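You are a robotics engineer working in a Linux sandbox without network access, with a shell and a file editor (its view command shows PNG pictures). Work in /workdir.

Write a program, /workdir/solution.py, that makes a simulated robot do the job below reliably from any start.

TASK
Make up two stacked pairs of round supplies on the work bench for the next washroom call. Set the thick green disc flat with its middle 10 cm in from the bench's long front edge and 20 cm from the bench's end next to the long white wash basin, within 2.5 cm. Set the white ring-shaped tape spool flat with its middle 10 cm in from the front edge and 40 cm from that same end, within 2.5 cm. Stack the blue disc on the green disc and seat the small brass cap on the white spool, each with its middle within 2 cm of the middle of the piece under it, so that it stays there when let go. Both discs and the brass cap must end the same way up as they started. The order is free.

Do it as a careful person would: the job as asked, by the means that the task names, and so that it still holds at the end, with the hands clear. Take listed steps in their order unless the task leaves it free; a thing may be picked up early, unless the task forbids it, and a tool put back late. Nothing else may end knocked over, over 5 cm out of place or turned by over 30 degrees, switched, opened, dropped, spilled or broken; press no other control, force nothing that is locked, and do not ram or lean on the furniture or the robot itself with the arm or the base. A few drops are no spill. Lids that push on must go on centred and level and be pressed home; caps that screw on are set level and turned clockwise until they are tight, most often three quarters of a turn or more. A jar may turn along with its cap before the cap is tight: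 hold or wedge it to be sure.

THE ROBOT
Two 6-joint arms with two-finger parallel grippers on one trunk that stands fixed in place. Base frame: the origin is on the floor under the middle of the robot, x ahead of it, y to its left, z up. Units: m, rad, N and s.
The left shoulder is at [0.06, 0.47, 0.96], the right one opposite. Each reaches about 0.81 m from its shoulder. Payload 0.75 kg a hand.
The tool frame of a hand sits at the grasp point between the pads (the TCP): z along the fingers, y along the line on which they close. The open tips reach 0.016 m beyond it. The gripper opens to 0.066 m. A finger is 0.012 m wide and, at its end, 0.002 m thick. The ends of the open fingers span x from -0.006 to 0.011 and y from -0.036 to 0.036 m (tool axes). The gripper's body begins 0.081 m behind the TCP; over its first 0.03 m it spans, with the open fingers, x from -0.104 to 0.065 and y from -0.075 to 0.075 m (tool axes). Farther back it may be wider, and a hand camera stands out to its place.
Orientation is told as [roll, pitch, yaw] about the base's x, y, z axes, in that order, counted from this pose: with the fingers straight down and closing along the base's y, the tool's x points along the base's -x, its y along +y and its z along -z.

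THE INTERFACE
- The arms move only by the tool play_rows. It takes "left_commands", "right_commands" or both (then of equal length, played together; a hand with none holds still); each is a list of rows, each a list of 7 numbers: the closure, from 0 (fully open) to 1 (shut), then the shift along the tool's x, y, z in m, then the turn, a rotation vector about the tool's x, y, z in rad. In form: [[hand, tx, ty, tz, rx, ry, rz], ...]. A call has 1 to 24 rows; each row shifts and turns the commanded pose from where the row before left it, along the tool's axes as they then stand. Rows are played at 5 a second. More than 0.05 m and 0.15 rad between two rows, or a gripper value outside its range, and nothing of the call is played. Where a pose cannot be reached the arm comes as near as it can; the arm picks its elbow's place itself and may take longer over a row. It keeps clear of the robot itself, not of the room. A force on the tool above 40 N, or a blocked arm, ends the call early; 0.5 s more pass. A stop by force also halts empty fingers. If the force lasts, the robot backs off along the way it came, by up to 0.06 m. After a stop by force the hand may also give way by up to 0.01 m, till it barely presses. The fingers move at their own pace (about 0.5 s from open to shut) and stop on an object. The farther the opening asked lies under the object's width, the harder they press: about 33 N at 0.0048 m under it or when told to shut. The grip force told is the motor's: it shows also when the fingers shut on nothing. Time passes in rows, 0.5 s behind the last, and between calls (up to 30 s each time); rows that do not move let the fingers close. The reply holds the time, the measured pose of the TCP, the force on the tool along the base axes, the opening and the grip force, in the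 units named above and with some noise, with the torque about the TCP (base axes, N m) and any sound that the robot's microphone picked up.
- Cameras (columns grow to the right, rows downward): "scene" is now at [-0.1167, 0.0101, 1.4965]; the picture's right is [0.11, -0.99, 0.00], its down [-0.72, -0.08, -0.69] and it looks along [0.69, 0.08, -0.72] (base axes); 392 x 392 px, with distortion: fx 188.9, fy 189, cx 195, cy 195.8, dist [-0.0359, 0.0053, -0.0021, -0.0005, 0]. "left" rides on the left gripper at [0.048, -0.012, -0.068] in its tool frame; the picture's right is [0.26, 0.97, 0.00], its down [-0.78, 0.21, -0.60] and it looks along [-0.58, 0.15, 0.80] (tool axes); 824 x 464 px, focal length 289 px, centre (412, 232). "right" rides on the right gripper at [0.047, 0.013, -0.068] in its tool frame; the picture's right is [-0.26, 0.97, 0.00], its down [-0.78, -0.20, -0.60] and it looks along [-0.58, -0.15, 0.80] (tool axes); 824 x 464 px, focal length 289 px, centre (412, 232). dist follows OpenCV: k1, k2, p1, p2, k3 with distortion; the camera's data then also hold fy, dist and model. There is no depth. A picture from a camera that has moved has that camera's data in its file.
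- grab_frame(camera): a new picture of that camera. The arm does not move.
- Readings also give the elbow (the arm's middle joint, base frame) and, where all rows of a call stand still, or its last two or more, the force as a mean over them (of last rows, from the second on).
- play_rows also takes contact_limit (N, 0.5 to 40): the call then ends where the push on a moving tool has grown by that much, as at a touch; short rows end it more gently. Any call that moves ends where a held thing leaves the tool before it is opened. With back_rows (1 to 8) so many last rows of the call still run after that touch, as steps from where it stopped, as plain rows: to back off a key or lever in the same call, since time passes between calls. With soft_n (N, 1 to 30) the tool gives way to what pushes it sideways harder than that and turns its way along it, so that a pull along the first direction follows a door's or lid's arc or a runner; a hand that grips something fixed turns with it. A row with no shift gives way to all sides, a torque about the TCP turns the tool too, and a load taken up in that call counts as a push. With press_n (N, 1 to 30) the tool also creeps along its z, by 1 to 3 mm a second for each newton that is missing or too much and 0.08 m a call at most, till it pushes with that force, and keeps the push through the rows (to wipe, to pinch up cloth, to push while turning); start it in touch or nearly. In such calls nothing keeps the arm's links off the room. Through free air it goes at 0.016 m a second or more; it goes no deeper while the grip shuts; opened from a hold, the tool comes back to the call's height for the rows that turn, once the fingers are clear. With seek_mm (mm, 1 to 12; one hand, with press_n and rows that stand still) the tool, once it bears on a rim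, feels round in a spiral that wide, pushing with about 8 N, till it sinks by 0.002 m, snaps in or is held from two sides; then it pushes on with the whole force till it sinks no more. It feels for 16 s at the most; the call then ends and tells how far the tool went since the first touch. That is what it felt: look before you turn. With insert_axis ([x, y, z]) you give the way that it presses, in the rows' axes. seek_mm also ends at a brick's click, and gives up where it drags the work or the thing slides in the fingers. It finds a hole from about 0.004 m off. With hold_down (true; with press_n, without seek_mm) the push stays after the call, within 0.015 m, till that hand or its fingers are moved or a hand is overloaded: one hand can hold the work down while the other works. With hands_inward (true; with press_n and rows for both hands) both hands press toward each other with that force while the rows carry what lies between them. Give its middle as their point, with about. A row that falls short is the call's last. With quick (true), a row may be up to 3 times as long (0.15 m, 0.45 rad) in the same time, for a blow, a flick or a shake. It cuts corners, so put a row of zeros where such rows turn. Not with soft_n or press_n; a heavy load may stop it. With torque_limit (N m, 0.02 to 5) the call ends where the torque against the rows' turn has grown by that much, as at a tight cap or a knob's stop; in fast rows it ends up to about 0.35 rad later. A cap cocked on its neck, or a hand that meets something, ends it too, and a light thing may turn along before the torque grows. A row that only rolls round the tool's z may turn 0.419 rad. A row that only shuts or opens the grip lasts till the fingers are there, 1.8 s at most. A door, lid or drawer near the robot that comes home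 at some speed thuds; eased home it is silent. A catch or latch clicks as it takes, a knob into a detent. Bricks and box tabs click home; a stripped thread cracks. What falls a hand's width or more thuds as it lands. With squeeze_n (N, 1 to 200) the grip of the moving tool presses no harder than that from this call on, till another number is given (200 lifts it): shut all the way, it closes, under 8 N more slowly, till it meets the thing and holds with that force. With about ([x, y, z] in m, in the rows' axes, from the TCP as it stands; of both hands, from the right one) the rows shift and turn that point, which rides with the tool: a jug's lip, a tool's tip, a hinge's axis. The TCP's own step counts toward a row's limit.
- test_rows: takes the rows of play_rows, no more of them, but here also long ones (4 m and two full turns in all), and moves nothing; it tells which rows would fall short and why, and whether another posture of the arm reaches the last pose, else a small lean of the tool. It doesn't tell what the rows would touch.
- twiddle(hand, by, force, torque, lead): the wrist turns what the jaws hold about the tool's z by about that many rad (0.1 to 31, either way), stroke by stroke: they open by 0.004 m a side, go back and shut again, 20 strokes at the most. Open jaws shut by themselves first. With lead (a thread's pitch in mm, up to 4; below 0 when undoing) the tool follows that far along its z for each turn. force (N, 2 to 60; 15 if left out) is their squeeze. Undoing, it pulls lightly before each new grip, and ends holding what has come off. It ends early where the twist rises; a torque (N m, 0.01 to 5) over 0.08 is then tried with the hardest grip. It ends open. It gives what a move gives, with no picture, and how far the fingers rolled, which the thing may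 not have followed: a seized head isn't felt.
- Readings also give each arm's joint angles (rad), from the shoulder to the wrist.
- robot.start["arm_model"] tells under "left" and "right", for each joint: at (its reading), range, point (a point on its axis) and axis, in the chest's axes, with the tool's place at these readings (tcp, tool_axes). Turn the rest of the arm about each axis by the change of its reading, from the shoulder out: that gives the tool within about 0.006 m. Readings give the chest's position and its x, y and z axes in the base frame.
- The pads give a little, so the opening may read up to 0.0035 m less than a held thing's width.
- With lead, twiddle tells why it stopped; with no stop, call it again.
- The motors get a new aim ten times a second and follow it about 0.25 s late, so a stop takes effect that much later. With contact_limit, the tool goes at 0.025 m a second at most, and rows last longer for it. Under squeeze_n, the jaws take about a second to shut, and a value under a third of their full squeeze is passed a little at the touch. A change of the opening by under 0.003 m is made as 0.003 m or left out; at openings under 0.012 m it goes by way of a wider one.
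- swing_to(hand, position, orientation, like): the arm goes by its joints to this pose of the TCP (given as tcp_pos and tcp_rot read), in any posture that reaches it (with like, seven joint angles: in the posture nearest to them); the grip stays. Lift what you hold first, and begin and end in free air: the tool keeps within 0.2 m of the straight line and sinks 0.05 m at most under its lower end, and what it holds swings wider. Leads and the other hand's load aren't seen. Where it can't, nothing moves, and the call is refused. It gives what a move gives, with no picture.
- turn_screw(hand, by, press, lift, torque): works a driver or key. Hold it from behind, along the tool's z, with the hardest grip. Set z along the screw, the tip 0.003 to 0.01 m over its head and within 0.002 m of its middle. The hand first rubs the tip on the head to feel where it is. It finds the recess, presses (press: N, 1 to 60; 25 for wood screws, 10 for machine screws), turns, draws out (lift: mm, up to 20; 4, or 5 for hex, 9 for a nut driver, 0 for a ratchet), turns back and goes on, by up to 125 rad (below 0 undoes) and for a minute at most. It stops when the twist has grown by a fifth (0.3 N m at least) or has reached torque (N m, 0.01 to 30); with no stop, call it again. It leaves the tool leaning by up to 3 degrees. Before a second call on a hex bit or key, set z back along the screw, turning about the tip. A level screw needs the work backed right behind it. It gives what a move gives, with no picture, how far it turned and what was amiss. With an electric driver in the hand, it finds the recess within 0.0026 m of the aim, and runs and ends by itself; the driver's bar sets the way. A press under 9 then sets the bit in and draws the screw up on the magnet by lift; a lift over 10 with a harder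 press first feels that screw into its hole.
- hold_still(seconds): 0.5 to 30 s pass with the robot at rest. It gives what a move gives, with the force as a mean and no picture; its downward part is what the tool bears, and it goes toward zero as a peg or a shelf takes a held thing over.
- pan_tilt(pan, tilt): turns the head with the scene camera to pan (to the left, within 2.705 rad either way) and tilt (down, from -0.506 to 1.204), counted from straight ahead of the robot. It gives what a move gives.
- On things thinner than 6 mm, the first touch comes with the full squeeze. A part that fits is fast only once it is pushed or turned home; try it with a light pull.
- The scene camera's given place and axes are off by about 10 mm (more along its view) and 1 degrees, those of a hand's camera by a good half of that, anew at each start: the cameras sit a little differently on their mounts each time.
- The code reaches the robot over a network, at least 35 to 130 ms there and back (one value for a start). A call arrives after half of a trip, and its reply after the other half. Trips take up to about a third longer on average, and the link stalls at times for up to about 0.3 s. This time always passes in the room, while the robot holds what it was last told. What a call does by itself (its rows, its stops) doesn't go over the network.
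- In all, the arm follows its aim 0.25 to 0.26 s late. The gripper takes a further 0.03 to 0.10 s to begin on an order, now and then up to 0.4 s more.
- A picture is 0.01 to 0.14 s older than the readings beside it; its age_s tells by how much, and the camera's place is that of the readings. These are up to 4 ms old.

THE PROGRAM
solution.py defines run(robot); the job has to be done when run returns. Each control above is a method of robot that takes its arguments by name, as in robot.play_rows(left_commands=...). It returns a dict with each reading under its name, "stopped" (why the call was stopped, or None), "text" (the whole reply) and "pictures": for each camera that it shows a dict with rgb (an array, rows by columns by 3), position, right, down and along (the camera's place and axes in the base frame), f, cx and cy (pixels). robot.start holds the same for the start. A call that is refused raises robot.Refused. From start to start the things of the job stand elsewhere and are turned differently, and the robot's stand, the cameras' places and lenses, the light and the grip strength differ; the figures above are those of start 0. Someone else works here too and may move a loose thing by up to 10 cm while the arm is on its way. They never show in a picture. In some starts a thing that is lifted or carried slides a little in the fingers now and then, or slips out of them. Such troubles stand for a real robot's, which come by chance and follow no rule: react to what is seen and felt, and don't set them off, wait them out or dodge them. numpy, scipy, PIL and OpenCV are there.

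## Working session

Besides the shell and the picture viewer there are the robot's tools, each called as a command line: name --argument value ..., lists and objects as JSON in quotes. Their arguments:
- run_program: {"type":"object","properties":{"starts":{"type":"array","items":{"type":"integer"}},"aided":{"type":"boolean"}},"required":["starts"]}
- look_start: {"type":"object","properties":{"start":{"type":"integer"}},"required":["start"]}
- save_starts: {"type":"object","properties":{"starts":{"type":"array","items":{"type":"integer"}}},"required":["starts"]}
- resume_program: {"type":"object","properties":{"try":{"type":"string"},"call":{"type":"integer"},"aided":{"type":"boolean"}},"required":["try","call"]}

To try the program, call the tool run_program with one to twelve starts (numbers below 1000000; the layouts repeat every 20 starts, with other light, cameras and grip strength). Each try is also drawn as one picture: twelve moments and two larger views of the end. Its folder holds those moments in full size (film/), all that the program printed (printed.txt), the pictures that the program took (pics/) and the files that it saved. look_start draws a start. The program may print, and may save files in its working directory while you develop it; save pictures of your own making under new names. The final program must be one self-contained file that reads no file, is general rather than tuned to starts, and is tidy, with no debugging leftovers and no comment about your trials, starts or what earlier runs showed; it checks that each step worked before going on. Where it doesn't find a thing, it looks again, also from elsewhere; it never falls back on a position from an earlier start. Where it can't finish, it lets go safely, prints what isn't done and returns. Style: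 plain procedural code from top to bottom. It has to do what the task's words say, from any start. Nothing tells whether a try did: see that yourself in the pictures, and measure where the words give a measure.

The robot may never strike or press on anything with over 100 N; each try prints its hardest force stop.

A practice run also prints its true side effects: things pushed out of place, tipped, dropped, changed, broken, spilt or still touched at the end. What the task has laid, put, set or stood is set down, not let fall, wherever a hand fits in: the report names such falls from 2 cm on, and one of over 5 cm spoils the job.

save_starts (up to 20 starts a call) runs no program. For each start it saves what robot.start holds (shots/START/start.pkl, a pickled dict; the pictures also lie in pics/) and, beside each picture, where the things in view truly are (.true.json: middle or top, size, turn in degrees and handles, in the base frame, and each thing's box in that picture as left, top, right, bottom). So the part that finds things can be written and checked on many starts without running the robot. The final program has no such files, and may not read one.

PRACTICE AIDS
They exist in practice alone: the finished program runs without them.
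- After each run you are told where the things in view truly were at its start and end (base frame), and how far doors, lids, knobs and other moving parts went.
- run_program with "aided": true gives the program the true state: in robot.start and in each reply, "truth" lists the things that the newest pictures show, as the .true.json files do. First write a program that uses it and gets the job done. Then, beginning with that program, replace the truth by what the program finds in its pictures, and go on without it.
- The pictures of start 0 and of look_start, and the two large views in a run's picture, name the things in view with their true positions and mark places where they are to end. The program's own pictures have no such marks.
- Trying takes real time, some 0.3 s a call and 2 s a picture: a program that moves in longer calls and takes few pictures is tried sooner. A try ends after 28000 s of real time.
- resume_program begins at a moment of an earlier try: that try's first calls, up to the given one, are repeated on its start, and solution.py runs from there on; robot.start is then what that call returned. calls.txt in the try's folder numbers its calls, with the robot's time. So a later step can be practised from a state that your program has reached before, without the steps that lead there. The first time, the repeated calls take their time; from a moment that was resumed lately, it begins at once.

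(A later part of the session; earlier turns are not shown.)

```bash
cd /workdir; cat dev/p_see.py
```

```text
# ---------------------------------------------------------------- pictures

def camera_rays(picture, pixels):
    """Unit rays through these pixels, in the camera's axes."""
    matrix = np.array([[picture["f"], 0, picture["cx"]], [0, picture.get("fy", picture["f"]), picture["cy"]], [0, 0, 1]])
    flat = cv2.undistortPoints(np.array(pixels, float).reshape(-1, 1, 2), matrix,
                               np.array(picture.get("dist", np.zeros(5)), float)).reshape(-1, 2)
    rays = np.c_[flat, np.ones(len(flat))]
    return rays / np.linalg.norm(rays, axis=1)[:, None]


def square_to_room(picture, guess, doubt, hidden=None):
    """The camera's axes, near the guess, in which the picture's straight lines run along the room's three axes."""
    grey = cv2.cvtColor(picture["rgb"], cv2.COLOR_RGB2GRAY)
    lines = cv2.createLineSegmentDetector().detect((255 * (grey / 255) ** 0.7).astype(np.uint8))[0]
    if lines is None:
        return guess
    lines = lines.reshape(-1, 4)
    length = np.hypot(*(lines[:, 2:] - lines[:, :2]).T)
    keep = length > picture["f"] / 16
    if hidden is not None:
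        keep &= sample(hidden, (lines[:, :2] + lines[:, 2:]) / 2) < 0.5
    if keep.sum() < 6:
        return guess
    ends = camera_rays(picture, lines[keep, :2]), camera_rays(picture, lines[keep, 2:])
    normals, middles = np.cross(*ends), ends[0] + ends[1]
    normals /= np.linalg.norm(normals, axis=1)[:, None]
    middles /= np.linalg.norm(middles, axis=1)[:, None]
    noise = 0.003 + 0.35 / np.minimum(length[keep], 200)
    axes, each = guess, np.arange(len(noise))
    for slack in np.r_[1.5 * doubt * 0.7 ** np.arange(10), 0, 0, 0]:
        across = np.sqrt(1 - np.minimum((middles @ axes.T) ** 2, 0.98))
        errors = normals @ axes.T / across
        nearest = np.abs(errors).argmin(axis=1)
        errors = errors[each, nearest]
        slopes = np.cross(normals @ axes.T, np.eye(3)[nearest]) / across[each, nearest][:, None]
        weights = 1 / noise ** 2 / (1 + (errors / (1.5 * noise + slack)) ** 2) ** 2
        axes = turn(-np.linalg.solve((slopes.T * weights) @ slopes + np.eye(3) / doubt ** 2,
                                     slopes.T @ (weights * errors) + turn_vector(axes @ guess.T) / doubt ** 2)) @ axes
    return axes


def sample(image, pixels):
    return ndimage.map_coordinates(image, [pixels[..., 1], pixels[..., 0]], order=1, mode="nearest")


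def project(view, points):
    seen = (points - view.position) @ view.axes
    return seen[..., :2] / np.maximum(seen[..., 2:], 0.005) * view.focal + view.centre


def likeness_maps(rgb):
    """For each piece, how much each pixel looks like it, once the colour cast is taken out."""
    image = cv2.GaussianBlur(rgb.astype(np.float32), (0, 0), 0.7)
    few = image[::4, ::4].reshape(-1, 3)
    few = few[few.mean(axis=1) >= np.median(few.mean(axis=1))]
    cast = np.median(few / (few.mean(axis=1)[:, None] + 1), axis=0)
    red, green, blue = cv2.split(image / (cast / cast.mean()))
    return {"green": (green - np.maximum(red, blue)) / (green + 12),
            "blue": (blue - np.maximum(red, green)) / (blue + 12),
            "cap": 0.7 * np.minimum(1.5 * (green - blue), red - blue) / (np.maximum(red, green) + 12),
            "spool": np.minimum(np.minimum(red, green), blue) / (np.median(few) + 60)}


def nearest_edges(image, pixels, normals, span):
    """How far out along each normal the image falls most steeply, and by how much it falls there."""
    steps = np.arange(-span - 1.5, span + 1.51, 0.5)
    profiles = sample(image, pixels[:, None] + steps[None, :, None] * normals[:, None])
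    falls = profiles[:, :-4] - profiles[:, 4:]
    steps = steps[2:-2]
    best = (falls * (1 - 0.5 * (steps / (span + 1)) ** 2))[:, 1:-1].argmax(axis=1) + 1
    before, peak, after = (falls[np.arange(len(best)), best + k] for k in (-1, 0, 1))
    fine = np.clip(0.5 * (before - after) / np.minimum(before - 2 * peak + after, -1e-6), -1, 1)
    return steps[best] + 0.5 * fine, peak


def border_points(view, corners, spacing):
    """Points along the closed line through the corners, with their outward normals in the picture."""
    pixels = project(view, corners)
    sides = np.roll(pixels, -1, axis=0) - pixels
    lengths = np.linalg.norm(sides, axis=1) + 1e-9
    walked = np.r_[0, np.cumsum(lengths)]
    count = int(np.clip(walked[-1] / spacing, 16, 120))
    stops = (np.arange(count) + 0.5) * walked[-1] / count
    side = np.searchsorted(walked, stops) - 1
    share = ((stops - walked[side]) / lengths[side])[:, None]
    points = corners[side] * (1 - share) + np.roll(corners, -1, axis=0)[side] * share
    normals = (sides[:, ::-1] * [1, -1] / lengths[:, None])[side]
    outward = np.sign(np.sum(normals * (project(view, points) - pixels.mean(axis=0))))
    return points, normals * outward


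# ---------------------------------------------------------------- the fingers in the picture

def finger_outline(side, opening, back):
    """The corners of a finger's outline as its camera sees it, from the tip to so far back (tool axes)."""
    inner = opening / 2
    return np.array([[-0.0052 - 0.33 * back, side * (inner + 0.08 * back), TIP - back],
                     [-0.0052, side * inner, TIP], [0.0052, side * inner, TIP],
                     [0.0052, side * (inner + 0.0008), TIP],
                     [0.0052 + 0.23 * back, side * (inner + 0.0008 + 0.32 * back), TIP - back]])


def tool_view(picture, eye, mount):
    return SimpleNamespace(position=eye, axes=mount, focal=picture["f"],
                           centre=np.array([picture["cx"], picture["cy"]]))


def finger_mask(arm, picture, opening):
    """The pixels that the fingers hide, with a margin."""
    mask = np.zeros(picture["rgb"].shape[:2], np.uint8)
    view = tool_view(picture, arm.eye, arm.mount)
    for side in (-1, 1):
        corners = project(view, finger_outline(side, opening, 0.03))
        for end, root in ((0, 1), (4, 3)):
            way = corners[end] - corners[root]
            corners[end] = corners[root] + 1500 * way / np.linalg.norm(way)
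        cv2.fillPoly(mask, [np.round(corners).astype(np.int32)], 1)
    margin = 9 if arm.eye_match else 61
    return cv2.dilate(mask, np.ones((margin, margin), np.uint8)).astype(np.float32)


def find_eye(arm, picture, opening):
    """Learn how the camera truly sits on the hand from where it sees the fingertips, if they show clearly."""
    dark = -np.log(cv2.GaussianBlur(picture["rgb"].mean(axis=2).astype(np.float32), (0, 0), 0.7) + 60)
    view = tool_view(picture, arm.eye, arm.mount)
    grid = np.mgrid[-70:71:1.5, -70:71:1.5].reshape(2, -1).T
    fingers = []
    for side in (-1, 1):
        points, normals = border_points(view, finger_outline(side, opening, 0.02), 3)
        keep = points[:, 2] > TIP - 0.019
        points, normals = points[keep], normals[keep]
        pixels = project(view, points) + grid[:, None]
        contrast = sample(dark, pixels - 4 * normals) - sample(dark, pixels + 4 * normals)
        fingers.append((points, normals, pixels[np.minimum(contrast, 0.3).mean(axis=1).argmax()]))
    points, normals, targets = (np.vstack(part) for part in zip(*fingers))
    strength = np.ones(len(points))
    for span in (8, 6, 4, 3, 2, 2):
        shift, spin, _ = fit_shift(view, points, normals, targets, strength, span / 3, TIP * UP, UP[None])
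        view.position, view.axes = turn(-spin) @ (view.position - shift), turn(-spin) @ view.axes
        pixels = project(view, points)
        offsets, fall = nearest_edges(dark, pixels, normals, span)
        targets, strength = pixels + offsets[:, None] * normals, np.clip(fall / 0.15, 0, 1)
    match = np.mean((np.abs(offsets) < 1.2) & (fall > 0.04))
    if match > max(0.88, arm.eye_match) and np.linalg.norm(view.position - arm.given_eye) < 0.03:
        arm.eye, arm.mount, arm.eye_match = view.position, view.axes, match


def fit_shift(view, points, normals, targets, strength, slack, middle, spins):
    """The shift, and the turn about the spins through middle, that lay the points on the targets' edges."""
    ways = [*np.eye(3), *(np.cross(spin, points - middle) for spin in spins)]
    change = np.zeros(len(ways))
    for _ in range(4):
        moved = points + sum(amount * way for amount, way in zip(change, ways))
        pixels = project(view, moved)
        slopes = np.stack([np.sum((project(view, moved + 1e-5 * way) - pixels) * normals, axis=1) / 1e-5
                           for way in ways], axis=1)
        errors = np.sum((targets - pixels) * normals, axis=1)
        weights = strength / (1 + (errors / (slack if change.any() else 4 * slack)) ** 2)
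        stiffness = (slopes.T * weights) @ slopes + np.diag([1e3] * 3 + [3] * len(spins))
        change += np.linalg.solve(stiffness, slopes.T @ (weights * errors))
    return change[:3], change[3:] @ spins, stiffness


# ---------------------------------------------------------------- the pieces in the picture

def hulls(view, shape, place, axes):
    """For each convex part of a shape, the corners on its silhouette."""
    found = []
    for part in shape:
        corners = place + np.vstack([circle(*ring) for ring in part]) @ axes.T
        found.append(corners[cv2.convexHull(project(view, corners).astype(np.float32), returnPoints=False)[:, 0]])
    return found


def outline(view, name, shape, place, axes):
    """Points on the edges of a piece, with the normals that lead off it."""
    piece, parts = PIECES[name], hulls(view, shape, place, axes)
    edges = []
    for part in parts:
        points, normals = border_points(view, part, 3)
        for other in parts:
            if other is not part:
                polygon = project(view, other).astype(np.float32)
                free = [cv2.pointPolygonTest(polygon, tuple(pixel), False) < 0 for pixel in project(view, points)]
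                points, normals = points[free], normals[free]
        edges.append((points, normals))
    if piece.hole:
        points, normals = border_points(view, place + circle(piece.hole, piece.height) @ axes.T, 3)
        edges.append((points, -normals))
    return [np.vstack(part) for part in zip(*edges)]


def in_sight(view, pixels):
    size = np.array(view.hidden.shape[::-1])
    return (pixels > 3).all(axis=-1) & (pixels < size - 4).all(axis=-1) & (sample(view.hidden, pixels) < 0.5)


def fit_piece(view, name, shape, place, lean=None):
    """Lay a piece's outline on the picture's edges, upright or from a guessed lean. None if it does not lie on them."""
    piece, image = PIECES[name], view.maps[name]
    axes, spins = (np.eye(3), UP[None]) if lean is None else (turn(lean), np.eye(3))
    middle = place + UP * piece.height / 2
    for span in (12, 9, 7, 5, 3, 2, 1.5, 1.5):
        points, normals = outline(view, name, shape, middle - axes[:, 2] * piece.height / 2, axes)
        pixels = project(view, points)
        size = np.ptp(pixels, axis=0).max()
        shown = in_sight(view, pixels)
        if shown.mean() < 0.3 or not 8 < size < 400 or (middle - view.position) @ view.axes[:, 2] < 0.03:
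            return None
        points, normals, pixels = points[shown], normals[shown], pixels[shown]
        span *= np.clip(size / 60, 0.5, 2) if span > 2 else 1
        offsets, fall = nearest_edges(image, pixels, normals, span)
        if np.median(fall) < 0.03:
            return None
        offsets -= piece.bleed
        shift, spin, stiffness = fit_shift(view, points, normals, pixels + offsets[:, None] * normals,
                                           np.clip(fall / 0.1, 0, 1), max(0.6, span / 4), middle, spins)
        middle, axes = middle + shift, turn(np.clip(spin, -0.2, 0.2)) @ axes
    inside, outside = (sample(image, pixels + way * normals) for way in (-2, 3))
    on_edge = np.clip(fall / 0.05, 0, 1) / (1 + (offsets / (0.8 + size / 150)) ** 4)
    match = np.mean(on_edge * (inside > 0.8 * piece.cuts[0]))
    if match < 0.62 or np.median(inside - outside) < 0.15:
        return None
    place = middle - axes[:, 2] * piece.height / 2
    distance = np.linalg.norm(place - view.position)
    doubt = np.sqrt(np.linalg.eigvalsh(np.linalg.inv(stiffness)[:3, :3])[-1]) + 0.01 * distance
    return SimpleNamespace(place=place, middle=middle, axes=axes, shape=shape, doubt=doubt, distance=distance,
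                           score=match * shown.mean() ** (0.3 if size > 50 else 1))


def blob_places(view, name):
    """Where a piece would have to be to make each patch of its colour."""
    piece = PIECES[name]
    for cut in piece.cuts:
        patches = ((view.maps[name] > cut) & (view.hidden < 0.5)).astype(np.uint8)
        for contour in cv2.findContours(patches, cv2.RETR_LIST, cv2.CHAIN_APPROX_NONE)[0]:
            hull = cv2.convexHull(contour)
            moments = cv2.moments(hull)
            if moments["m00"] < 60 or cv2.contourArea(contour) < 0.6 * moments["m00"]:
                continue
            ray = camera_rays(view.picture, [moments["m10"] / moments["m00"], moments["m01"] / moments["m00"]])[0]
            solid_angle = (moments["m00"] + len(contour) / 2) * ray[2] ** 3 / view.focal ** 2
            ray = view.axes @ ray
            heights = [ring[1] for part in piece.shapes[0] for ring in part]
            face = np.pi * piece.width ** 2 / 4 * -ray[2] + piece.width * np.ptp(heights) * np.hypot(*ray[:2])
            if ray[2] < -0.15:
                yield view.position + ray * np.sqrt(face / solid_angle) - UP * (min(heights) + max(heights)) / 2


def on_the_bench(job, view, place, slack):
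    """Whether a piece might stand here, as far as the bench is known."""
    low, high = (0.7, 1.0) if view.level is None else (view.level, view.level + PIECES["green"].height)
    if job.corner is not None:
        along, inward = bench_axes(job) @ (place - job.corner)
        if min(along, inward) < -slack or inward > 0.3 + slack:
            return False
    return low - slack < place[2] < high + slack and 0.4 < place[0] < 0.85


def likely(job, view, name, place, slack):
    return np.linalg.norm(place - view.tcp) < 0.04 if name == view.held else on_the_bench(job, view, place, slack)


def first_guesses(job, view, name, expected):
    """Where to try a piece's outline: where it is expected and on the patches of its colour."""
    guesses = []
    for guess in [*expected, *blob_places(view, name)]:
        distance = np.linalg.norm(guess - view.position)
        fresh = all(np.linalg.norm(guess - old) > 0.03 * distance for old in guesses)
        if fresh and likely(job, view, name, guess, 0.01 + 0.15 * distance):
            guesses.append(guess)
    return guesses


def find_piece(job, view, name, expected):
    """The best fit for an upright piece, or None."""
    fits = [fit_piece(view, name, shape, guess)
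            for guess in first_guesses(job, view, name, expected) for shape in PIECES[name].shapes]
    fits = [fit for fit in fits if fit and likely(job, view, name, fit.place, 0.008 + 2 * fit.doubt)
            and (fit.score > 0.75 or any(np.linalg.norm(fit.place - place) < 0.02 for place in expected))]
    return max(fits, key=lambda fit: fit.score, default=None)


def find_tipped(job, views, name):
    """The best fits for a piece at any lean that agree with each other, one from each view at most."""
    leans = [np.zeros(3)] + [lean * heading(yaw) for lean in PIECES[name].leans for yaw in np.arange(8) * np.pi / 4]
    found = []
    for view in views:
        view.hidden = view.fingers
        fits = [fit_piece(view, name, shape, guess, lean) for guess in first_guesses(job, view, name, [job.last_seen[name]])
                for shape in PIECES[name].shapes for lean in leans]
        found.append(sorted(filter(None, fits), key=lambda fit: -fit.score))
    groups = []
    for fit in sum(found, []):
        alike = [[other for other in fits if other.axes[:, 2] @ fit.axes[:, 2] > 0.94
                  and np.linalg.norm(other.middle - fit.middle) < 0.012] for fits in found]
        groups.append([fits[0] for fits in alike if fits])
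    return max(groups, key=lambda group: sum(fit.score for fit in group), default=[])


def follow_tipped(job, view, name, axis):
    """Correct the place of a tipped piece with a known axis by this view, if it shows there."""
    place, half = job.places[name], UP * PIECES[name].height / 2
    lean = np.arccos(axis[2]) * heading(np.arctan2(axis[1], axis[0]) + np.pi / 2)
    fits = [fit_piece(view, name, shape, guess, lean)
            for guess in first_guesses(job, view, name, [place]) for shape in PIECES[name].shapes]
    fits = [fit for fit in fits if fit and np.linalg.norm(fit.middle - half - place) < 0.015]
    if fits:
        job.places[name] = max(fits, key=lambda fit: fit.score).middle - half


def shows_colour(view, name, place):
    """Whether what can be seen of a piece's top at this place has its colour."""
    piece = PIECES[name]
    pixels = project(view, place + circle(0.75 * piece.radius, piece.height))
    pixels = pixels[in_sight(view, pixels)]
    return len(pixels) > 0 and np.median(sample(view.maps[name], pixels)) > piece.cuts[0]


def settle(job, view, name, fit):
    """Move a fit along the line of sight toward the level that the piece rests on, as far as that is surer."""
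    ray = (fit.place - view.position) / fit.distance
    on_bench = rest = fit.place + ray * (view.level - fit.place[2]) / ray[2]
    for other, place in job.places.items():
        on_top = on_bench + ray * PIECES[other].height / ray[2]
        beside = flat_distance(place, on_bench) > PIECES[other].radius + PIECES[name].radius
        higher = fit.place[2] > view.level + PIECES[other].height / 2
        fits_on = PIECES[other].width > PIECES[name].width and flat_distance(place, on_top) < PIECES[other].radius
        if fits_on and (higher or not beside):
            rest = on_top
    share = fit.doubt ** 2 / (fit.doubt ** 2 + (0.004 / ray[2]) ** 2)
    fit.place = fit.place + share * (rest - fit.place)
    fit.doubt = fit.doubt * np.sqrt(1 - share) + 0.01 * fit.distance


def take_view(job, arm):
    """A new picture from a hand's camera, with the true pose of that camera and of the tool."""
    picture = job.robot.grab_frame(camera=arm.hand)["pictures"][arm.hand]
    axes = camera_axes(picture) @ arm.given_mount.T
    tcp = np.array(picture["position"]) - axes @ arm.given_eye
    if arm.eye_match < 0.98 and arm.closure == 0:
        find_eye(arm, picture, opening_of(job, arm))
    hidden = finger_mask(arm, picture, opening_of(job, arm))
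    true_axes = square_to_room(picture, arm.twist @ axes @ arm.mount, arm.twist_doubt, hidden) @ arm.mount.T
    arm.twist, arm.twist_doubt = true_axes @ axes.T, 0.02
    view = tool_view(picture, tcp + true_axes @ arm.eye, true_axes @ arm.mount)
    view.picture, view.maps, view.fingers, view.hidden = picture, likeness_maps(picture["rgb"]), hidden, hidden.copy()
    view.tcp, view.tool, view.held, view.level = tcp, true_axes, arm.held, arm.level
    return view


def look(job, arm):
    """Take a view and find the pieces in it. Their known places give way to sharper or clearly different ones."""
    view = take_view(job, arm)
    view.found = {}
    for name in sorted(PIECES, key=lambda name: name != arm.held):
        expected = [job.last_seen[name]] if name in job.last_seen else []
        fit = find_piece(job, view, name, [view.tcp + view.tool @ arm.held_at] if name == arm.held else expected)
        if fit:
            view.found[name] = fit
            for hull in hulls(view, fit.shape, fit.place, fit.axes):
                corners = np.round(project(view, hull)).astype(np.int32)
                cv2.fillPoly(view.hidden, [corners], 1)
                cv2.polylines(view.hidden, [corners], True, 1, 7)
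    standing = {name: fit for name, fit in view.found.items() if name != arm.held}
    if arm.level is None:
        heights = [fit.place[2] for name, fit in standing.items() if name != "cap"]
        if not heights:
            return view
        view.level = arm.level = float(np.median(heights))
    for name, fit in reversed(standing.items()):
        settle(job, view, name, fit)
        if (name not in job.places or fit.doubt < job.doubts[name] + 0.002
                or fit.doubt < 0.008 and flat_distance(fit.place, job.places[name]) > 0.004 + 2.5 * fit.doubt):
            job.places[name], job.last_seen[name], job.doubts[name] = fit.place, fit.place, fit.doubt
    return view


# ---------------------------------------------------------------- the bench in the picture

def bench_axes(job):
    """The ways along the bench's front edge, away from the basin, and inward from that edge."""
    return np.array([job.along, np.cross(job.along, UP)])


def find_edge(view, start, outward, stretch):
    """Sweep the stretch from a start on the bench's top outward: where it first lies along an edge, or None."""
    steps = np.arange(0, 0.45, 0.001)
    pixels = project(view, start + steps[:, None, None] * outward + np.linspace(0, 1, 60)[:, None] * stretch)
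    image = np.log(cv2.GaussianBlur(view.picture["rgb"].astype(np.float32), (0, 0), 0.8) + 20)
    colours = np.stack([sample(channel, pixels) for channel in cv2.split(image)], axis=-1)
    shown = in_sight(view, pixels)
    strengths = []
    for near, far, both in zip(colours, colours[4:], shown[:-4] & shown[4:]):
        if both.sum() >= 15:
            strengths.append(np.percentile(np.abs(far - near)[both].max(axis=1), 40))
        elif len(strengths) < 20:
            strengths.append(0.0)
        else:
            break
    for index, strength in enumerate(strengths[:-4]):
        if strength > 0.15 and strength >= max(strengths[index:index + 4]):
            return start + steps[index + 2] * outward + stretch / 2
    return None


def measure_bench(job, arm, view):
    """Note where this view shows the bench's front edge and its end, and set the goals by all such points."""
    if view.level is None or not job.places:
        return
    xs, ys, _ = np.array(list(job.places.values())).T
    beside = np.clip(view.position[1], ys.min(), max(ys.min(), ys.max() - 0.15))
    front = find_edge(view, np.array([xs.min(), beside, view.level]), np.array([-1.0, 0, 0]), np.array([0, 0.15, 0]))
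    if front is not None:
        job.front_points.append(front)
    if not job.front_points:
        return
    fronts = np.array(job.front_points)
    middle = np.median(fronts, axis=0)
    if arm.hand == "right":
        end = find_edge(view, np.array([middle[0] + 0.012, ys.min(), view.level]), np.array([0, -1.0, 0]),
                        np.array([0.1, 0, 0]))
        if end is not None:
            job.end_points.append(end)
    if job.end_points:
        offsets = fronts - middle
        job.along = np.array([offsets[:, 0] @ offsets[:, 1] / (offsets[:, 1] @ offsets[:, 1] + 0.02), 1, 0])
        job.along /= np.linalg.norm(job.along)
        job.corner = middle + job.along * (job.along @ (np.median(job.end_points, axis=0) - middle))
        job.goals = {lower: job.corner + [from_end, FROM_FRONT] @ bench_axes(job) for lower, _, from_end in STACKS}
```

```bash
cd /workdir; cat -n dev/p_do.py | sed -n 1,290p
```

```text
     1	
     2	# ---------------------------------------------------------------- planning
     3	
     4	def grasp_pose(name, place, tilt, yaw):
     5	    """The tool's pose with its fingertips low at both sides of a piece, a little past its middle."""
     6	    axes = tool_axes(tilt, yaw)
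     7	    lean = np.sin(tilt) * (0.006 * heading(yaw) + 0.0052 * UP)
     8	    return place + lean + UP * PIECES[name].tip_gap - TIP * axes[:, 2], axes
     9	
    10	
    11	def pinch_pose(name, place, tilt, yaw):
    12	    """The tool's pose with its fingertips just past the middle of a tipped piece."""
    13	    axes = tool_axes(tilt, yaw)
    14	    return place + UP * PIECES[name].height / 2 - (TIP - 0.004) * axes[:, 2], axes
    15	
    16	
    17	def raised(pose, up, back=0.0):
    18	    """The pose lifted by up, and drawn back along the fingers by back."""
    19	    return pose[0] + up * UP - back * pose[1][:, 2], pose[1]
    20	
    21	
    22	def hover(pose):
    23	    return raised(pose, 0.065 + 0.05 * pose[1][2, 2], 0.05)
    24	
    25	
    26	def open_width(name):
    27	    return min(FULL_OPENING, PIECES[name].width + 0.022)
    28	
    29	
    30	def hand_points(opening):
    31	    """Points on the outside of the fingers, and on the lowest parts of the hand and its camera (tool axes)."""
    32	    fingers = [[across * (0.0052 + 0.33 * back), side * (opening / 2 + 0.001 + outer * 0.33 * back), TIP - back]
    33	               for back in np.arange(0, 0.061, 0.006) for side in (-1, 1) for across in (-1, 1) for outer in (0, 1)]
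    34	    rail = [[0.03, y, z] for y in np.linspace(-0.08, 0.08, 9) for z in (-0.06, -0.08, -0.1)]
    35	    camera = [[x, y, z] for x, z in ((0.045, -0.062), (0.065, -0.072), (0.068, -0.09), (0.068, -0.11))
    36	              for y in (-0.028, 0, 0.028)]
    37	    return np.array(fingers + rail + camera)
    38	
    39	
    40	def bearing_of(arm, place):
    41	    return np.arctan2(place[1] - arm.shoulder[1], place[0] - arm.shoulder[0])
    42	
    43	
    44	def grasp_cost(arm, name, pose, places):
    45	    """How awkward a grasp is, by the arm's stretch, the wrist's bend and swerve and the room left to the other pieces."""
    46	    swerve = np.arccos(np.clip(pose[1][:, 1] @ heading(bearing_of(arm, pose[0]) + np.pi / 2), -1, 1))
    47	    poses = as_read(arm, pose), as_read(arm, hover(pose))
    48	    stretch = max(np.linalg.norm(wrist_of(arm, each)) for each in poses) / arm.reach
    49	    bend = min(wrist_bend(arm, each) for each in poses)
    50	    short = max(0, stretch - MOST_STRETCH) * arm.reach
    51	    if swerve > 1.7 or bend < 0.12 or short > 0.55 * PIECES[name].radius:
    52	        return np.inf
    53	    hand = pose[0] + hand_points(open_width(name)) @ pose[1].T
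    54	    gap = min((np.maximum(np.hypot(*(hand - spot)[:, :2].T) - PIECES[other].radius,
    55	                          hand[:, 2] - spot[2] - PIECES[other].height).min() for other, spot in places.items()), default=1)
    56	    if gap < 0.002:
    57	        return np.inf
    58	    return ((max(0, stretch - 0.92) / 0.03) ** 2 + (short / 0.002) ** 2 + (max(0, 0.014 - gap) / 0.004) ** 2
    59	            + (swerve / 0.7) ** 2 + (max(0, 0.3 - bend) / 0.1) ** 2)
    60	
    61	
    62	def neighbours(name, place, places):
    63	    """The places of the other pieces, but for the one that this piece rests on."""
    64	    return {other: spot for other, spot in places.items() if other != name and flat_distance(spot, place) > 0.02}
    65	
    66	
    67	def best_yaw(arm, name, place, tilt, places):
    68	    """The cost and yaw of the best grasp of an upright piece at this tilt."""
    69	    return min((grasp_cost(arm, name, grasp_pose(name, place, tilt, yaw), neighbours(name, place, places)), yaw)
    70	               for yaw in bearing_of(arm, place) + np.radians(np.arange(-90, 91, 15)))
    71	
    72	
    73	def plan_carry(job, name, origin, target, places):
    74	    """The hand, tilt and yaws that carry a piece best from origin to target, or None."""
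    75	    plans = []
    76	    for arm in job.arms.values():
    77	        if max(flat_distance(origin, arm.shoulder), flat_distance(target, arm.shoulder)) > arm.reach + arm.hand_length:
    78	            continue
    79	        for tilt in np.radians(np.arange(20, 61, 5)):
    80	            (cost_up, yaw_up), (cost_down, yaw_down) = (best_yaw(arm, name, end, tilt, places) for end in (origin, target))
    81	            cost = cost_up + cost_down + 2 * ((tilt - 0.35) / 0.3) ** 2
    82	            if cost < np.inf:
    83	                plans.append(SimpleNamespace(cost=cost, arm=arm, name=name, origin=origin, target=target, tilt=tilt,
    84	                                             yaw_up=yaw_up, yaw_down=yaw_down, support=None, final=False))
    85	    return min(plans, key=lambda plan: plan.cost, default=None)
    86	
    87	
    88	def at_goal(job, lower):
    89	    """Whether a lower piece stands at its goal; once it is set there, the two hands' views may differ a little."""
    90	    slack = 0.017 if lower in job.set_down else 0.008
    91	    return lower in job.places and flat_distance(job.places[lower], job.goals[lower]) < slack
    92	
    93	
    94	def stacked(job, lower, upper):
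    95	    return lower in job.places and upper in job.places and flat_distance(job.places[lower], job.places[upper]) < 0.013
    96	
    97	
    98	def finished(job, name):
    99	    return any(at_goal(job, lower) and (name == lower or name == upper and stacked(job, lower, upper))
   100	               for lower, upper, _ in STACKS)
   101	
   102	
   103	def destination(job, name):
   104	    """Where a piece is to end, and on what."""
   105	    for lower, upper, _ in STACKS:
   106	        if name == upper:
   107	            below = job.places[lower] if at_goal(job, lower) else job.goals[lower]
   108	            return below + UP * PIECES[lower].height, lower
   109	    return job.goals[name], None
   110	
   111	
   112	def crowding(job, name, place, room):
   113	    """The other pieces that would be nearer than room to this one at that place."""
   114	    return [other for other, spot in job.places.items()
   115	            if other != name and flat_distance(spot, place) < PIECES[name].radius + PIECES[other].radius + room]
   116	
   117	
   118	def lying_on(job, name):
   119	    return [other for other in crowding(job, name, job.places[name], -0.006) if PIECES[other].width < PIECES[name].width]
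   120	
   121	
   122	def shoulder_distance(job, place):
   123	    return min(flat_distance(place, arm.shoulder) for arm in job.arms.values())
   124	
   125	
   126	def free_spots(job, name, origin):
   127	    """Places on the bench where a piece is in nobody's way, the handiest first."""
   128	    target = destination(job, name)[0]
   129	    spots = [job.corner + [along, inward] @ bench_axes(job)
   130	             for along in np.arange(0.06, 0.8, 0.02) for inward in np.arange(0.045, 0.15, 0.02)]
   131	    spots = [spot for spot in spots if not crowding(job, name, spot, 0.035) and flat_distance(spot, origin) > 0.025
   132	             and all(flat_distance(spot, goal) > 0.085 for goal in job.goals.values())
   133	             and abs(spot[1]) < 0.43 and shoulder_distance(job, spot) < 0.69]
   134	    return sorted(spots, key=lambda spot: flat_distance(spot, origin) + 0.5 * flat_distance(spot, target)
   135	                  + 2 * max(0, shoulder_distance(job, spot) - 0.65))
   136	
   137	
   138	def plan_aside(job, name):
   139	    """A plan to set a piece aside, at a spot from where it can go on to its end with ease."""
   140	    origin, (target, support) = job.places[name], destination(job, name)
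   141	    later = {**job.places, **job.goals} if support else job.places
   142	    plans = []
   143	    for spot in free_spots(job, name, origin)[:30]:
   144	        plan = plan_carry(job, name, origin, spot, job.places)
   145	        onward = plan and plan_carry(job, name, spot, target, later)
   146	        if onward:
   147	            plans.append((plan.cost + onward.cost + 20 * flat_distance(origin, spot), len(plans), plan))
   148	        if len(plans) == 8:
   149	            break
   150	    return min(plans)[2] if plans else None
   151	
   152	
   153	def plan_home(job, name):
   154	    """A plan to bring a piece to its end, if all is ready there."""
   155	    target, support = destination(job, name)
   156	    if (support and not at_goal(job, support)) or set(crowding(job, name, target, 0.02)) - {support}:
   157	        return None
   158	    plan = plan_carry(job, name, job.places[name], target, job.places)
   159	    if plan is None or plan.cost > 8 + 10 * job.asides[name]:
   160	        return None
   161	    plan.support, plan.final = support, True
   162	    return plan
   163	
   164	
   165	def next_plan(job):
   166	    """What to carry next. Far pieces come nearer first, while the bench is free for a flat hand."""
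   167	    lowers, uppers, _ = zip(*STACKS)
   168	    open_names = [name for name in lowers + uppers if name in job.places and not finished(job, name)]
   169	    loose = [name for name in open_names if not lying_on(job, name)]
   170	    far = [name for name in loose if name in uppers and shoulder_distance(job, job.places[name]) > 0.715]
   171	    in_the_way = [other for name in open_names if name in lowers
   172	                  for other in lying_on(job, name) + crowding(job, name, job.goals[name], 0.02) if other in loose]
   173	    ready = [name for name in loose if name in lowers or at_goal(job, destination(job, name)[1])]
   174	    for planner, names in ((plan_aside, far), (plan_home, loose), (plan_aside, in_the_way + ready + loose)):
   175	        for name in names:
   176	            plan = planner(job, name)
   177	            if plan:
   178	                return plan
   179	    return None
   180	
   181	
   182	def turns_left(arm, spot, axis):
   183	    """About how many more turns a piece needs once it is let go here with this axis. Near the shoulder they are widest."""
   184	    if axis[2] > 0.77:
   185	        return 1 - axis[2]
   186	    far = max(0, flat_distance(spot, arm.shoulder) - 0.49) / 0.1
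   187	    if axis[2] < -0.53:
   188	        return 2.5 + far
   189	    outward = np.cos(np.arctan2(axis[1], axis[0]) - bearing_of(arm, spot))
   190	    return 1.2 + far + 0.2 * (1 - outward) + 0.5 * (outward < -0.55) + abs(axis[2]) / 4
   191	
   192	
   193	def plan_righting(job, arm, name, axis):
   194	    """The grasp and the release that leave a tipped piece upright, or else lying handier for that; or None."""
   195	    piece, place, tilts = PIECES[name], job.places[name], np.radians(np.arange(-15, 56, 10))
   196	    others = neighbours(name, place, job.places)
   197	    grasps = [(grasp_cost(arm, name, pose, others) + 6 * (1 - axis[2] ** 2) * np.sin(2 * skew) ** 2, pose)
   198	              for skew in np.radians(np.arange(0, 360, 15)) for tilt in tilts
   199	              for pose in [pinch_pose(name, place, tilt, np.arctan2(axis[1], axis[0]) + skew)]]
   200	    spots = [np.r_[spot[:2], arm.level] for spot in free_spots(job, name, place)]
   201	    spots = spots[:18:3] + sorted(spots, key=lambda spot: flat_distance(spot, arm.shoulder))[:4]
   202	    releases = [(grasp_cost(arm, name, pose, others) + 5 * flat_distance(spot, place), pose, spot)
   203	                for spot in spots for tilt in tilts for swerve in np.linspace(-1, 1, 5)
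   204	                for pose in [pinch_pose(name, spot, tilt, bearing_of(arm, spot) + swerve)]]
   205	    plans = []
   206	    for (cost_up, grasp), (cost_down, release, spot) in product(grasps, releases):
   207	        if cost_up + cost_down < np.inf:
   208	            turned = release[1] @ grasp[1].T @ axis
   209	            higher = piece.radius * np.hypot(*turned[:2]) + piece.height / 2 * (abs(turned[2]) - 1)
   210	            plans.append(SimpleNamespace(cost=cost_up + cost_down + 10 * turns_left(arm, spot, turned),
   211	                                         grasp=grasp, release=raised(release, higher), spot=spot))
   212	    return min(plans, key=lambda plan: plan.cost, default=None)
   213	
   214	
   215	# ---------------------------------------------------------------- the steps
   216	
   217	def overview_pose(hand, position, tilt):
   218	    """A pose that has the front edge of the bench run across the hand's picture."""
   219	    return np.array(position), tool_axes(tilt, -0.26 if hand == "left" else 0.26)
   220	
   221	
   222	def rest_pose(hand):
   223	    return overview_pose(hand, (0.36, 0.38 if hand == "left" else -0.38, 1.12), 0.35)
   224	
   225	
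   226	def rest(job, arm):
   227	    if not arm.resting:
   228	        move(job, arm, rest_pose(arm.hand), tolerance=0.03)
   229	        arm.resting = True
   230	
   231	
   232	def make_room(job, arm):
   233	    for other in job.arms.values():
   234	        if other is not arm:
   235	            rest(job, other)
   236	
   237	
   238	def unwind(job, arm):
   239	    """Lift an empty hand clear and swing it to rest, which untwists its wrist and tells what pose is commanded."""
   240	    pose = read_pose(job.reading, arm.hand)
   241	    if pose[0][2] < 1.0:
   242	        move_once(job, arm, raised(pose, 1.0 - pose[0][2], 0.03), 0.015, trim=False, in_free_air=False)
   243	    position, axes = rest_pose(arm.hand)
   244	    angles = Rotation.from_matrix(axes @ FINGERS_DOWN).as_euler("xyz")
   245	    try:
   246	        job.reading = job.robot.swing_to(hand=arm.hand, position=position.tolist(), orientation=angles.tolist(),
   247	                                         like=PLAIN_POSTURE)
   248	        arm.aim = read_pose(job.reading, arm.hand) if job.reading["stopped"] else (position, axes)
   249	    except job.robot.Refused:
   250	        rest(job, arm)
   251	    set_opening(job, arm, FULL_OPENING)
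   252	    arm.resting = True
   253	
   254	
   255	def survey(job):
   256	    """Find all pieces anew, and the bench if it isn't known yet, from as many viewpoints as it takes."""
   257	    job.places = {}
   258	    bench_known = job.corner is not None
   259	    for count, (hand, position, tilt) in enumerate(VIEWPOINTS, 1):
   260	        arm = job.arms[hand]
   261	        make_room(job, arm)
   262	        move(job, arm, overview_pose(hand, position, tilt), tolerance=0.03)
   263	        view = look(job, arm)
   264	        if not bench_known:
   265	            measure_bench(job, arm, view)
   266	        ready = bench_known or (min(len(job.front_points), len(job.end_points)) >= 2
   267	                                and all(arm.eye_match for arm in job.arms.values()))
   268	        if count >= 2 and ready and len(job.places) == len(PIECES):
   269	            return
   270	    if job.corner is None:
   271	        raise Trouble("the bench's corner is not to be seen")
   272	
   273	
   274	def sighting(view, name):
   275	    if name not in view.found:
   276	        raise Trouble(f"the {PIECES[name].label} is not where it was")
   277	    return view.found[name].place
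   278	
   279	
   280	def grip(job, arm, name, held_at):
   281	    set_opening(job, arm, 0)
   282	    if not grips(job, arm, name):
   283	        raise Trouble(f"the fingers missed the {PIECES[name].label}")
   284	    arm.held, arm.held_at = name, held_at * [1, 0, 1]
   285	    job.set_down.discard(name)
   286	    del job.places[name]
   287	
   288	
   289	def pick_up(job, plan):
   290	    """Grip a piece. False if it turns out to stand elsewhere, so that the plan has to be made again."""
```

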